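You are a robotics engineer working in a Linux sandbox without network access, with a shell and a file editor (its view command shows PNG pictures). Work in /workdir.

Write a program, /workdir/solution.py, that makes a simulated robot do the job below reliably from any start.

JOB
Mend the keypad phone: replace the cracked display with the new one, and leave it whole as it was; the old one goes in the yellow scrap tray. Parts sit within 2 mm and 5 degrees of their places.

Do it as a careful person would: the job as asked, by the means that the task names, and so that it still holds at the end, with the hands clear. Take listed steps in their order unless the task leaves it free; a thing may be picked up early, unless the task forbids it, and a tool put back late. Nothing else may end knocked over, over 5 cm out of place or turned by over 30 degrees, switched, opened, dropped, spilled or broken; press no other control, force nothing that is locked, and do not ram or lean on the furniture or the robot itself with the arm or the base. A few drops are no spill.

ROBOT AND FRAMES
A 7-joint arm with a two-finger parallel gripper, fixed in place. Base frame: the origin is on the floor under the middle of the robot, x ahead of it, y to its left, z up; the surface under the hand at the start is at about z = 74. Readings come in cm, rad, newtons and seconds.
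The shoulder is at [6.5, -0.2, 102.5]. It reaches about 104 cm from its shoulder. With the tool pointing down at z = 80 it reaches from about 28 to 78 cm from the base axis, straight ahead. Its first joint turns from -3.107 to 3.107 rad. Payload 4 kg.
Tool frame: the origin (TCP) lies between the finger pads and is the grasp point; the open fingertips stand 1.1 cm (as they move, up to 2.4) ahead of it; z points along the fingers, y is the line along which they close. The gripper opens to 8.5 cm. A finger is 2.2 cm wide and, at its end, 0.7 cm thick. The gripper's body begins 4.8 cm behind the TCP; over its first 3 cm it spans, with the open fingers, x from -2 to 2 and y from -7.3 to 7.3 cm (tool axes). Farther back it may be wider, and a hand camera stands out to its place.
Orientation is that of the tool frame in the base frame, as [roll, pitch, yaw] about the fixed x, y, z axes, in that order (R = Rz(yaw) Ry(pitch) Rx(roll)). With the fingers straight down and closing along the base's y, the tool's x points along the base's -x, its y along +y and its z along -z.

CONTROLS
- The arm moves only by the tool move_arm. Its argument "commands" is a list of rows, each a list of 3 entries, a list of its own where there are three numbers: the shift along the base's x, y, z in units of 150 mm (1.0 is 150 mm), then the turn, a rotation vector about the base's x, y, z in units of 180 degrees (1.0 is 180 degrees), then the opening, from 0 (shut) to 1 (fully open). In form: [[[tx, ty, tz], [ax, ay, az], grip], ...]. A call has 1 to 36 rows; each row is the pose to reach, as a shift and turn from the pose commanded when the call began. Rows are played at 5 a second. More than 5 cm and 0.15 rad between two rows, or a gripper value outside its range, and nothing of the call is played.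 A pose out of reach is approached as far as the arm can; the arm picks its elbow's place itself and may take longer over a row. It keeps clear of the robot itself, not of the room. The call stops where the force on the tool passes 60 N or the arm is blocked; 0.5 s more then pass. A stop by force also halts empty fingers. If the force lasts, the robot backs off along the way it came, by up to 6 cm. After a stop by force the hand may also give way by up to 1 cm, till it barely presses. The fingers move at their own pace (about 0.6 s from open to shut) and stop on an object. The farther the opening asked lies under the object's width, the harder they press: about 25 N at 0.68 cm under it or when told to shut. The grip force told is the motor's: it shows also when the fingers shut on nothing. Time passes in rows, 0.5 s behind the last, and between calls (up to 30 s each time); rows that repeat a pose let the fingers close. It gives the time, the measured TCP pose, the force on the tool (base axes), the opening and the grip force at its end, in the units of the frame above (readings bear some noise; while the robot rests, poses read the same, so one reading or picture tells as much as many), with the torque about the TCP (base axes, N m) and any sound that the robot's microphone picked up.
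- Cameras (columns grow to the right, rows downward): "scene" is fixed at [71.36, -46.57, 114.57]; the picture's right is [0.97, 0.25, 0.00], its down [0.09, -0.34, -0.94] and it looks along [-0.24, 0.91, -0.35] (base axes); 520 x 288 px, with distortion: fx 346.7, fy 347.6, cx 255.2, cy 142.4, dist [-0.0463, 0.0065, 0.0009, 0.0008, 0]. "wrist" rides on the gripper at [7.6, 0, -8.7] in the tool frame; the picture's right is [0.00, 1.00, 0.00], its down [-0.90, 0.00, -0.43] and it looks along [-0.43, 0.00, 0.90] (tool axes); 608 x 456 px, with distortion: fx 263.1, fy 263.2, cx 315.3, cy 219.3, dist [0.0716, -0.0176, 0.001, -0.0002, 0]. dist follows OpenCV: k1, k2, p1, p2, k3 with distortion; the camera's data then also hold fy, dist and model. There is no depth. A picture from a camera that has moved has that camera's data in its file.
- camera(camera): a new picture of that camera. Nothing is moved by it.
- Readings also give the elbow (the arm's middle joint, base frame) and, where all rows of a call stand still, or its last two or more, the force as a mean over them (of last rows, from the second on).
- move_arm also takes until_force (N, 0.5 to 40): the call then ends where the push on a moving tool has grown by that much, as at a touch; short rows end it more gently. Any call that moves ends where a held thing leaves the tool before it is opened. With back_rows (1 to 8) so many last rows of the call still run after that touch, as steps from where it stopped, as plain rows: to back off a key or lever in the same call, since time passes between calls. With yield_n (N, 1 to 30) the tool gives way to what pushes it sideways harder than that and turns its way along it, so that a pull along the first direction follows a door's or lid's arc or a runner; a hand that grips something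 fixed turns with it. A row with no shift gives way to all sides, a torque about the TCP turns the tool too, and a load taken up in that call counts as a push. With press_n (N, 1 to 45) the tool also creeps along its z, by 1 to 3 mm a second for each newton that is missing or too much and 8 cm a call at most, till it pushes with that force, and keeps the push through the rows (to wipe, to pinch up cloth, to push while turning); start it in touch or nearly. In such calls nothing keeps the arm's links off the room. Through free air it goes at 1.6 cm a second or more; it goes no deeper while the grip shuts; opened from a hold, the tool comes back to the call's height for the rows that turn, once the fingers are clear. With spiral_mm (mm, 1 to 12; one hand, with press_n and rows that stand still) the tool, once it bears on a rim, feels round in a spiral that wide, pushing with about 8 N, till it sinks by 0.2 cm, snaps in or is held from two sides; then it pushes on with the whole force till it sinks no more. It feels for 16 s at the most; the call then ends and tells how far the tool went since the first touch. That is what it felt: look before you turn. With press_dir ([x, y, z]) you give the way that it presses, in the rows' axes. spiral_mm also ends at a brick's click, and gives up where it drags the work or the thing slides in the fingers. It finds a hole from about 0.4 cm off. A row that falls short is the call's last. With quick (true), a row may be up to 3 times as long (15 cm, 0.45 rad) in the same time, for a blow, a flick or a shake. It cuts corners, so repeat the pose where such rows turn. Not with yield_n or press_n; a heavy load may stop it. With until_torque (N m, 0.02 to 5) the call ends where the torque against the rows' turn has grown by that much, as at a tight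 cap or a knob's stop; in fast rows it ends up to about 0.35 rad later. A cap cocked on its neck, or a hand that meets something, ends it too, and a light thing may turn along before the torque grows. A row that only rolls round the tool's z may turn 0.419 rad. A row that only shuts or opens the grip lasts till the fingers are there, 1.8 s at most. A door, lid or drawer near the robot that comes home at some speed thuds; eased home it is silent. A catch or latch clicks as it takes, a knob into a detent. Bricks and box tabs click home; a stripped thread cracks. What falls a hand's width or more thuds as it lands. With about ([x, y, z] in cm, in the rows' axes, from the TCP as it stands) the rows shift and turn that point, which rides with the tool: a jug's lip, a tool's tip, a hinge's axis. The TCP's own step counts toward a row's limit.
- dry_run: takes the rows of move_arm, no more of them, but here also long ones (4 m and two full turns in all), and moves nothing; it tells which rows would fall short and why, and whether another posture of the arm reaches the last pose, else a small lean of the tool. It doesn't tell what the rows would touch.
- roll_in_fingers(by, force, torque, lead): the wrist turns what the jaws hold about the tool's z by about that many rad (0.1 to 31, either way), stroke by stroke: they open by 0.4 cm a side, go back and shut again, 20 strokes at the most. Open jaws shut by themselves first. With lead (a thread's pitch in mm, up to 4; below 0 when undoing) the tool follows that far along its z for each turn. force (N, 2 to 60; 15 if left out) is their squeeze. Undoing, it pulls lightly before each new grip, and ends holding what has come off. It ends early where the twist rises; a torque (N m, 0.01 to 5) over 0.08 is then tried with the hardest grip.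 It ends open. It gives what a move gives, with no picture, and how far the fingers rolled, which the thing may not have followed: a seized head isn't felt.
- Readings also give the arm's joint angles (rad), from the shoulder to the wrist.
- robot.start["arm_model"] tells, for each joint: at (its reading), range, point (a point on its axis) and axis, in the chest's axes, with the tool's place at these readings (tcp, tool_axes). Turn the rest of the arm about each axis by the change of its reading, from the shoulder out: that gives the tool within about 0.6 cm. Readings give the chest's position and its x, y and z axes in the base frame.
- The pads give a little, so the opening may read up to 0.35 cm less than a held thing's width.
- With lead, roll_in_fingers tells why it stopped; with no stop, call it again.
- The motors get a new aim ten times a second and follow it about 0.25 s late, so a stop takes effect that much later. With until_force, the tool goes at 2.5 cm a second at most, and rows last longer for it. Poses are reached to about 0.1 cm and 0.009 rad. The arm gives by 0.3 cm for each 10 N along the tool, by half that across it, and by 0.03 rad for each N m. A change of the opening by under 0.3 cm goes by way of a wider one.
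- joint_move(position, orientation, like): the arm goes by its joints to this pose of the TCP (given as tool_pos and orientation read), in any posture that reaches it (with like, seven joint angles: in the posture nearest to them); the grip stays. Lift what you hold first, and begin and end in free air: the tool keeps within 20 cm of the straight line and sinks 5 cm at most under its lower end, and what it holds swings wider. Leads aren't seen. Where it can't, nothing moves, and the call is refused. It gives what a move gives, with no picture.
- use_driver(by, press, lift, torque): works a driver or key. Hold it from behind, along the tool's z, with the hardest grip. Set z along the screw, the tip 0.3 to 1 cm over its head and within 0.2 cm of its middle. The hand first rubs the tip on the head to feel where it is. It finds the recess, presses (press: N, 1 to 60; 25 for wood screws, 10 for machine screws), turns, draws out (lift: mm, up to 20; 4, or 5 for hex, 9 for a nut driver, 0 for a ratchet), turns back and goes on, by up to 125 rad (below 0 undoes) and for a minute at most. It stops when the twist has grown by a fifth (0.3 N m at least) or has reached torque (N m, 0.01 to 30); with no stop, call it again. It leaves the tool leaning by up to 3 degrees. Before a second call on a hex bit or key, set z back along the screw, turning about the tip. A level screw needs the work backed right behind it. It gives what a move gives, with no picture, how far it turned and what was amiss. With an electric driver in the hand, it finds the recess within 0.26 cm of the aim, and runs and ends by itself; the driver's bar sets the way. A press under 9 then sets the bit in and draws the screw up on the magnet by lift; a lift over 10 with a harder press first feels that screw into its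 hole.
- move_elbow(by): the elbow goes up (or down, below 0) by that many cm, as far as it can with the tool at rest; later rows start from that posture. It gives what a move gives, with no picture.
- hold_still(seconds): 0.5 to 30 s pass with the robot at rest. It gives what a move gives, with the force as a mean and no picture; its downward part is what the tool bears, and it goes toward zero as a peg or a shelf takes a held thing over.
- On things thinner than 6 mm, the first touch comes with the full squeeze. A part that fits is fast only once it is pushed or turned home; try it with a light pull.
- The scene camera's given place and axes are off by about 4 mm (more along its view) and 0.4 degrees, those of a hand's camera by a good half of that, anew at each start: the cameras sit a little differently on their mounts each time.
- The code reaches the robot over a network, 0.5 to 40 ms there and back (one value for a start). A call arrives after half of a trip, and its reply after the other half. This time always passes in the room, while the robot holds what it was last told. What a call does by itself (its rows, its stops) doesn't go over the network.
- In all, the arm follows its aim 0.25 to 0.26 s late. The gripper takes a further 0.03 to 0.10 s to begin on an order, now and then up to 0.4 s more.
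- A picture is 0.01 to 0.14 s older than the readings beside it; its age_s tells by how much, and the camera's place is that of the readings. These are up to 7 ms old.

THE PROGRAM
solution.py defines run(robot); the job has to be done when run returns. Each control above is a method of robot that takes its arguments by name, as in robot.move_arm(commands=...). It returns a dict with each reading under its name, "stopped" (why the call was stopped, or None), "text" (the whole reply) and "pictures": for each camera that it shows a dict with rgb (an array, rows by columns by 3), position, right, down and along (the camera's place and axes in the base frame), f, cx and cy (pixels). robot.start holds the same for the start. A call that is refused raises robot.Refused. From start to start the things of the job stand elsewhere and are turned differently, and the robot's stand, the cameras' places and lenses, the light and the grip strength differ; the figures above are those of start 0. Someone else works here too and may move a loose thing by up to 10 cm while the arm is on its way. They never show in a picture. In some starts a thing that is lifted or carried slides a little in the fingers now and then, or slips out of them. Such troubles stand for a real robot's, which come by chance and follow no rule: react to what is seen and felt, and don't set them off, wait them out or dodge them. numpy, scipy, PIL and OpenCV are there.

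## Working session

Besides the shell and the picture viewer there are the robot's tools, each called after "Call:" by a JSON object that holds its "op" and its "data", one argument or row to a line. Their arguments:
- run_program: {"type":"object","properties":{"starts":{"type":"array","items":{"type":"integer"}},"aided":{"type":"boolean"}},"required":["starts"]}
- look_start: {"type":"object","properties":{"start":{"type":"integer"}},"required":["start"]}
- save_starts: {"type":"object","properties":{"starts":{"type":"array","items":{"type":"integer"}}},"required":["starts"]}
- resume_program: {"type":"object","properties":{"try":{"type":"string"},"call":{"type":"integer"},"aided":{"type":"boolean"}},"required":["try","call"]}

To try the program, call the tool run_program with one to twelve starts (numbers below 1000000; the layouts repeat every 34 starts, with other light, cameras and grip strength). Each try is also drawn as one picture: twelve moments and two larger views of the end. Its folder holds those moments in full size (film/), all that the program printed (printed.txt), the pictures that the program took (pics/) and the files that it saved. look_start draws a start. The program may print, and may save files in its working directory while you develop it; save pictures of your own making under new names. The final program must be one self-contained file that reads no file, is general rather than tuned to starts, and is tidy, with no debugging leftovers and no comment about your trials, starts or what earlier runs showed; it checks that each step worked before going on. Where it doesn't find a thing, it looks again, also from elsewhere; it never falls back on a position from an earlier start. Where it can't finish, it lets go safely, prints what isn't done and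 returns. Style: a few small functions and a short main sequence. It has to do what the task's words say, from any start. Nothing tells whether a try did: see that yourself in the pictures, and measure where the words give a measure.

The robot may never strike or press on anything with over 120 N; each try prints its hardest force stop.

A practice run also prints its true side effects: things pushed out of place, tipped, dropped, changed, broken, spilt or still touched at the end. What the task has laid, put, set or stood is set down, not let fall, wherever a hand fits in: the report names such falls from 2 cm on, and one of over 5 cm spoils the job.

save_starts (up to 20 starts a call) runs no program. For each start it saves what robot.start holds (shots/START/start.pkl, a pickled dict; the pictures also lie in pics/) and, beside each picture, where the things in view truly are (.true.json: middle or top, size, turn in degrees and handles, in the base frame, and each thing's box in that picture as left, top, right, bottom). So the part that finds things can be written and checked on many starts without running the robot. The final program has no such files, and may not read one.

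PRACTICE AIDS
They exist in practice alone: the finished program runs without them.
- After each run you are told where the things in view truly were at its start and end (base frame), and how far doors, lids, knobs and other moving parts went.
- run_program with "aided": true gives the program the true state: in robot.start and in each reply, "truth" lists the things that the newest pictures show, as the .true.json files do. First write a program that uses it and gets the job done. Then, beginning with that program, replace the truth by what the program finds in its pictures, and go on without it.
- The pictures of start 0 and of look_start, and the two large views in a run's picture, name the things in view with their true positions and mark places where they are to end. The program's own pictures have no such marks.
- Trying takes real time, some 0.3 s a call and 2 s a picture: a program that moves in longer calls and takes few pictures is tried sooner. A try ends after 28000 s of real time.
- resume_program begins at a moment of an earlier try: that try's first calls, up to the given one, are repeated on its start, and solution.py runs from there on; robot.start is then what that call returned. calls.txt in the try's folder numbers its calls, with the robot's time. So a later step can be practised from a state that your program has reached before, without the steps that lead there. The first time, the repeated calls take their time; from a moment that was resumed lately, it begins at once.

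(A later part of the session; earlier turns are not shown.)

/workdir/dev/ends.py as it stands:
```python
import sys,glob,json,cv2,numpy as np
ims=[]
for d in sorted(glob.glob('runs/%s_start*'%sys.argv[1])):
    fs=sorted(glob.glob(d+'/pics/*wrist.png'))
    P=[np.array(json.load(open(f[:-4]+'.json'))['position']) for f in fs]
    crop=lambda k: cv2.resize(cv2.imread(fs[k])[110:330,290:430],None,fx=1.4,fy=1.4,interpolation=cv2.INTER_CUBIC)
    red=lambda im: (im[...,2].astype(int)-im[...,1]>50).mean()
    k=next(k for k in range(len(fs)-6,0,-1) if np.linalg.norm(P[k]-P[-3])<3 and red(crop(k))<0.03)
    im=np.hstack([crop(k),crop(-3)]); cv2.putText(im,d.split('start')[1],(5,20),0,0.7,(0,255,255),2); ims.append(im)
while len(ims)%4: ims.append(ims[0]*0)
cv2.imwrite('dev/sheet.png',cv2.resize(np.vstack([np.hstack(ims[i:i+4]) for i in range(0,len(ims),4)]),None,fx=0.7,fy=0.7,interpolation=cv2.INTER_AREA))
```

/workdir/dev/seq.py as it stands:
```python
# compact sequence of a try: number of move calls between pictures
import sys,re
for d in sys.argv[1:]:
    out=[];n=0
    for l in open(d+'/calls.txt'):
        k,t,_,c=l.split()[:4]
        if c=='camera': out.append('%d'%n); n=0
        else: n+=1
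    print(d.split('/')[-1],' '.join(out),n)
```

```bash
cd /workdir && python dev/ends.py 047 && python dev/seq.py runs/047_start{216,217,219,220,222,225} && python - <<'E'
import glob,cv2,numpy as np
rows=[]
for d,a in (('047_start219',22),('047_start219',30),('047_start219',38),('047_start219',46),('047_start225',22),('046_start212',42)):
    fs=sorted(glob.glob('runs/%s/pics/*wrist.png'%d))[a:a+8]; ims=[]
    for f in fs:
        im=cv2.resize(cv2.imread(f),None,fx=0.3,fy=0.3,interpolation=cv2.INTER_AREA); cv2.putText(im,d[-3:]+' '+f.split('/')[-1][:3],(3,14),0,0.45,(0,255,255),1); ims.append(im)
    rows.append(np.hstack(ims))
cv2.imwrite('dev/z1.png',np.vstack(rows))
E
cmp solution.py dev/bak/final_e.py && echo same; grep -nE "#D|log\(|DEV|open\(|pickle|truth|start [0-9]" solution.py; awk 'length>120' solution.py
```

```text
047_start216 0 0 3 2 2 2 2 2 2 4 12 2 2 2 2 2 5 15 2 2 2 5 15 2 2 2 2 2 8 6 7 2 2 2 2 3 4 7 17 2 2 2 5 5 2 2 2 2 2 4 12 2 2 2 5 6 23 2 5 22 2 2 3 5 6 27 2 3 17
047_start217 0 0 3 2 2 2 2 2 2 3 14 2 2 2 7 13 3 2 2 6 14 2 2 2 2 2 4 9 6 2 2 2 2 2 6 6 19 2 2 2 5 7 10 2 2 2 5 7 22 2 4 19 2 2 2 8 7 24 2 7 17
047_start219 0 0 3 2 2 2 2 2 2 4 12 2 2 2 2 2 5 15 2 2 2 9 9 2 6 13 2 2 3 2 2 6 6 6 2 2 2 2 3 4 7 15 2 2 3 4 11 2 7 15 2 2 2 6 7 23 2 4 19 2 2 2 6 7 28 2 4 17
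047_start220 0 0 3 2 2 2 2 2 2 3 12 2 2 2 4 13 2 2 2 5 13 2 2 2 2 2 7 8 7 2 2 2 2 2 4 7 20 2 2 2 5 6 8 2 2 2 10 10 23 2 6 21 2 2 3 5 6 27 2 5 18
047_start222 0 0 3 2 2 2 2 2 2 5 13 2 2 2 2 2 2 2 6 14 2 2 2 4 14 2 2 2 2 2 10 8 7 2 2 2 2 2 5 7 19 2 2 2 4 9 21 2 5 23 2 2 2 6 6 27 2 6 20
047_start225 0 0 3 2 2 2 2 2 2 4 12 3 2 2 2 2 4 16 2 2 2 6 15 2 2 2 2 2 7 9 2 2 2 2 2 4 7 20 2 2 2 5 5 2 2 2 2 2 5 16 2 2 2 4 7 22 2 6 21 2 2 2 5 7 32 2 3 20
same
```

View /workdir/dev/sheet.png

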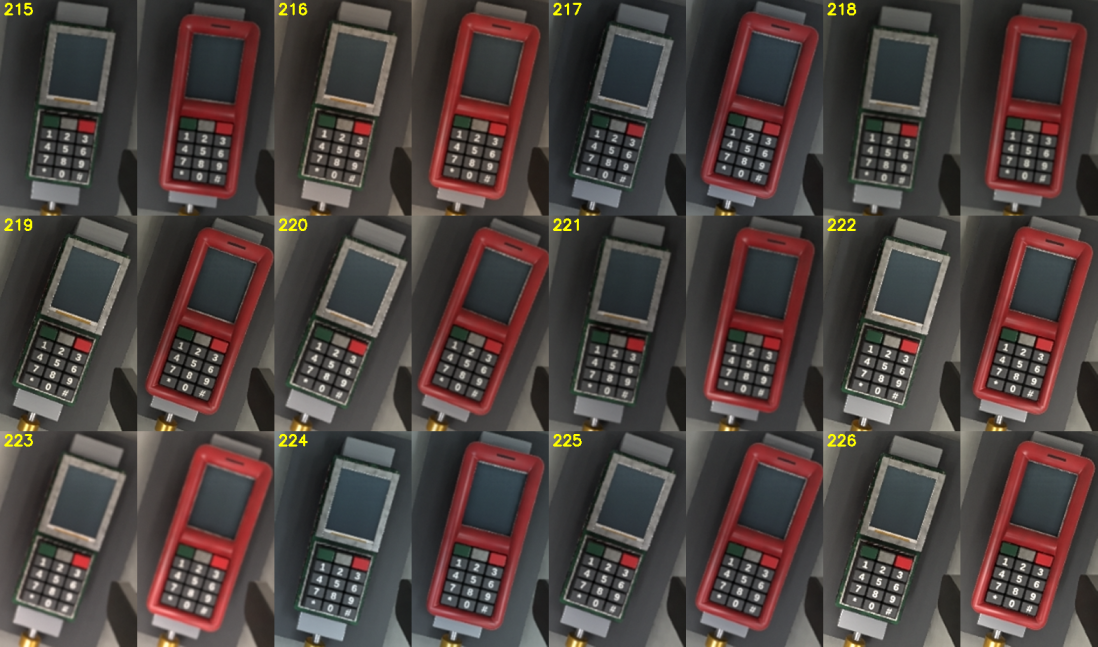

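View /workdir/dev/z1.png

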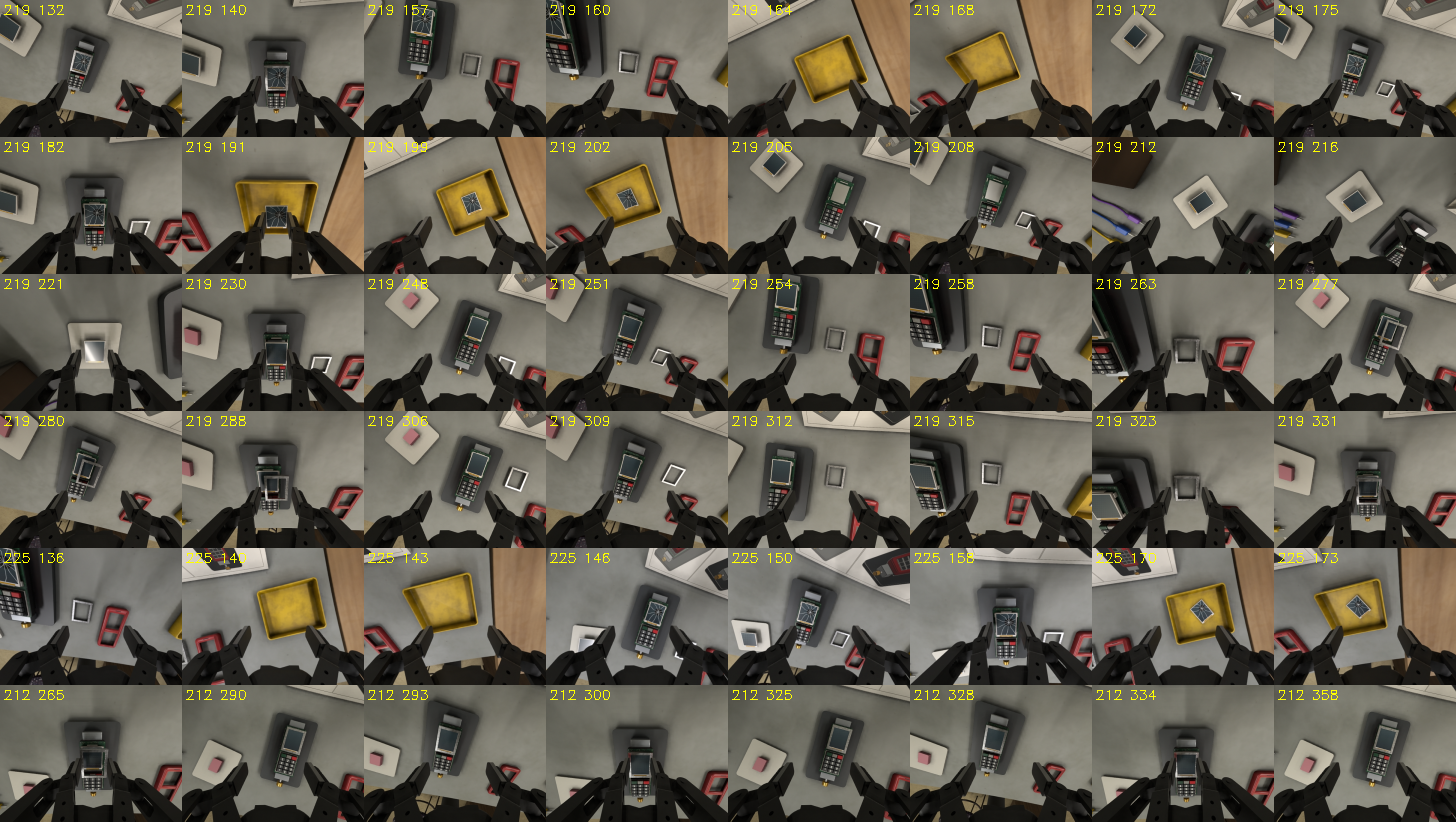

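```bash
cd /workdir && cmp solution.py dev/bak/final_e.py && echo same && wc -l solution.py && python3 -m py_compile solution.py && echo compiles && grep -nE "open\(|truth|pickle|imwrite|imread|np\.load|np\.save" solution.py; ls -d */ | head -30
```

```text
same
906 solution.py
compiles
__pycache__/
dev/
pics/
runs/
shots/
start0/
```

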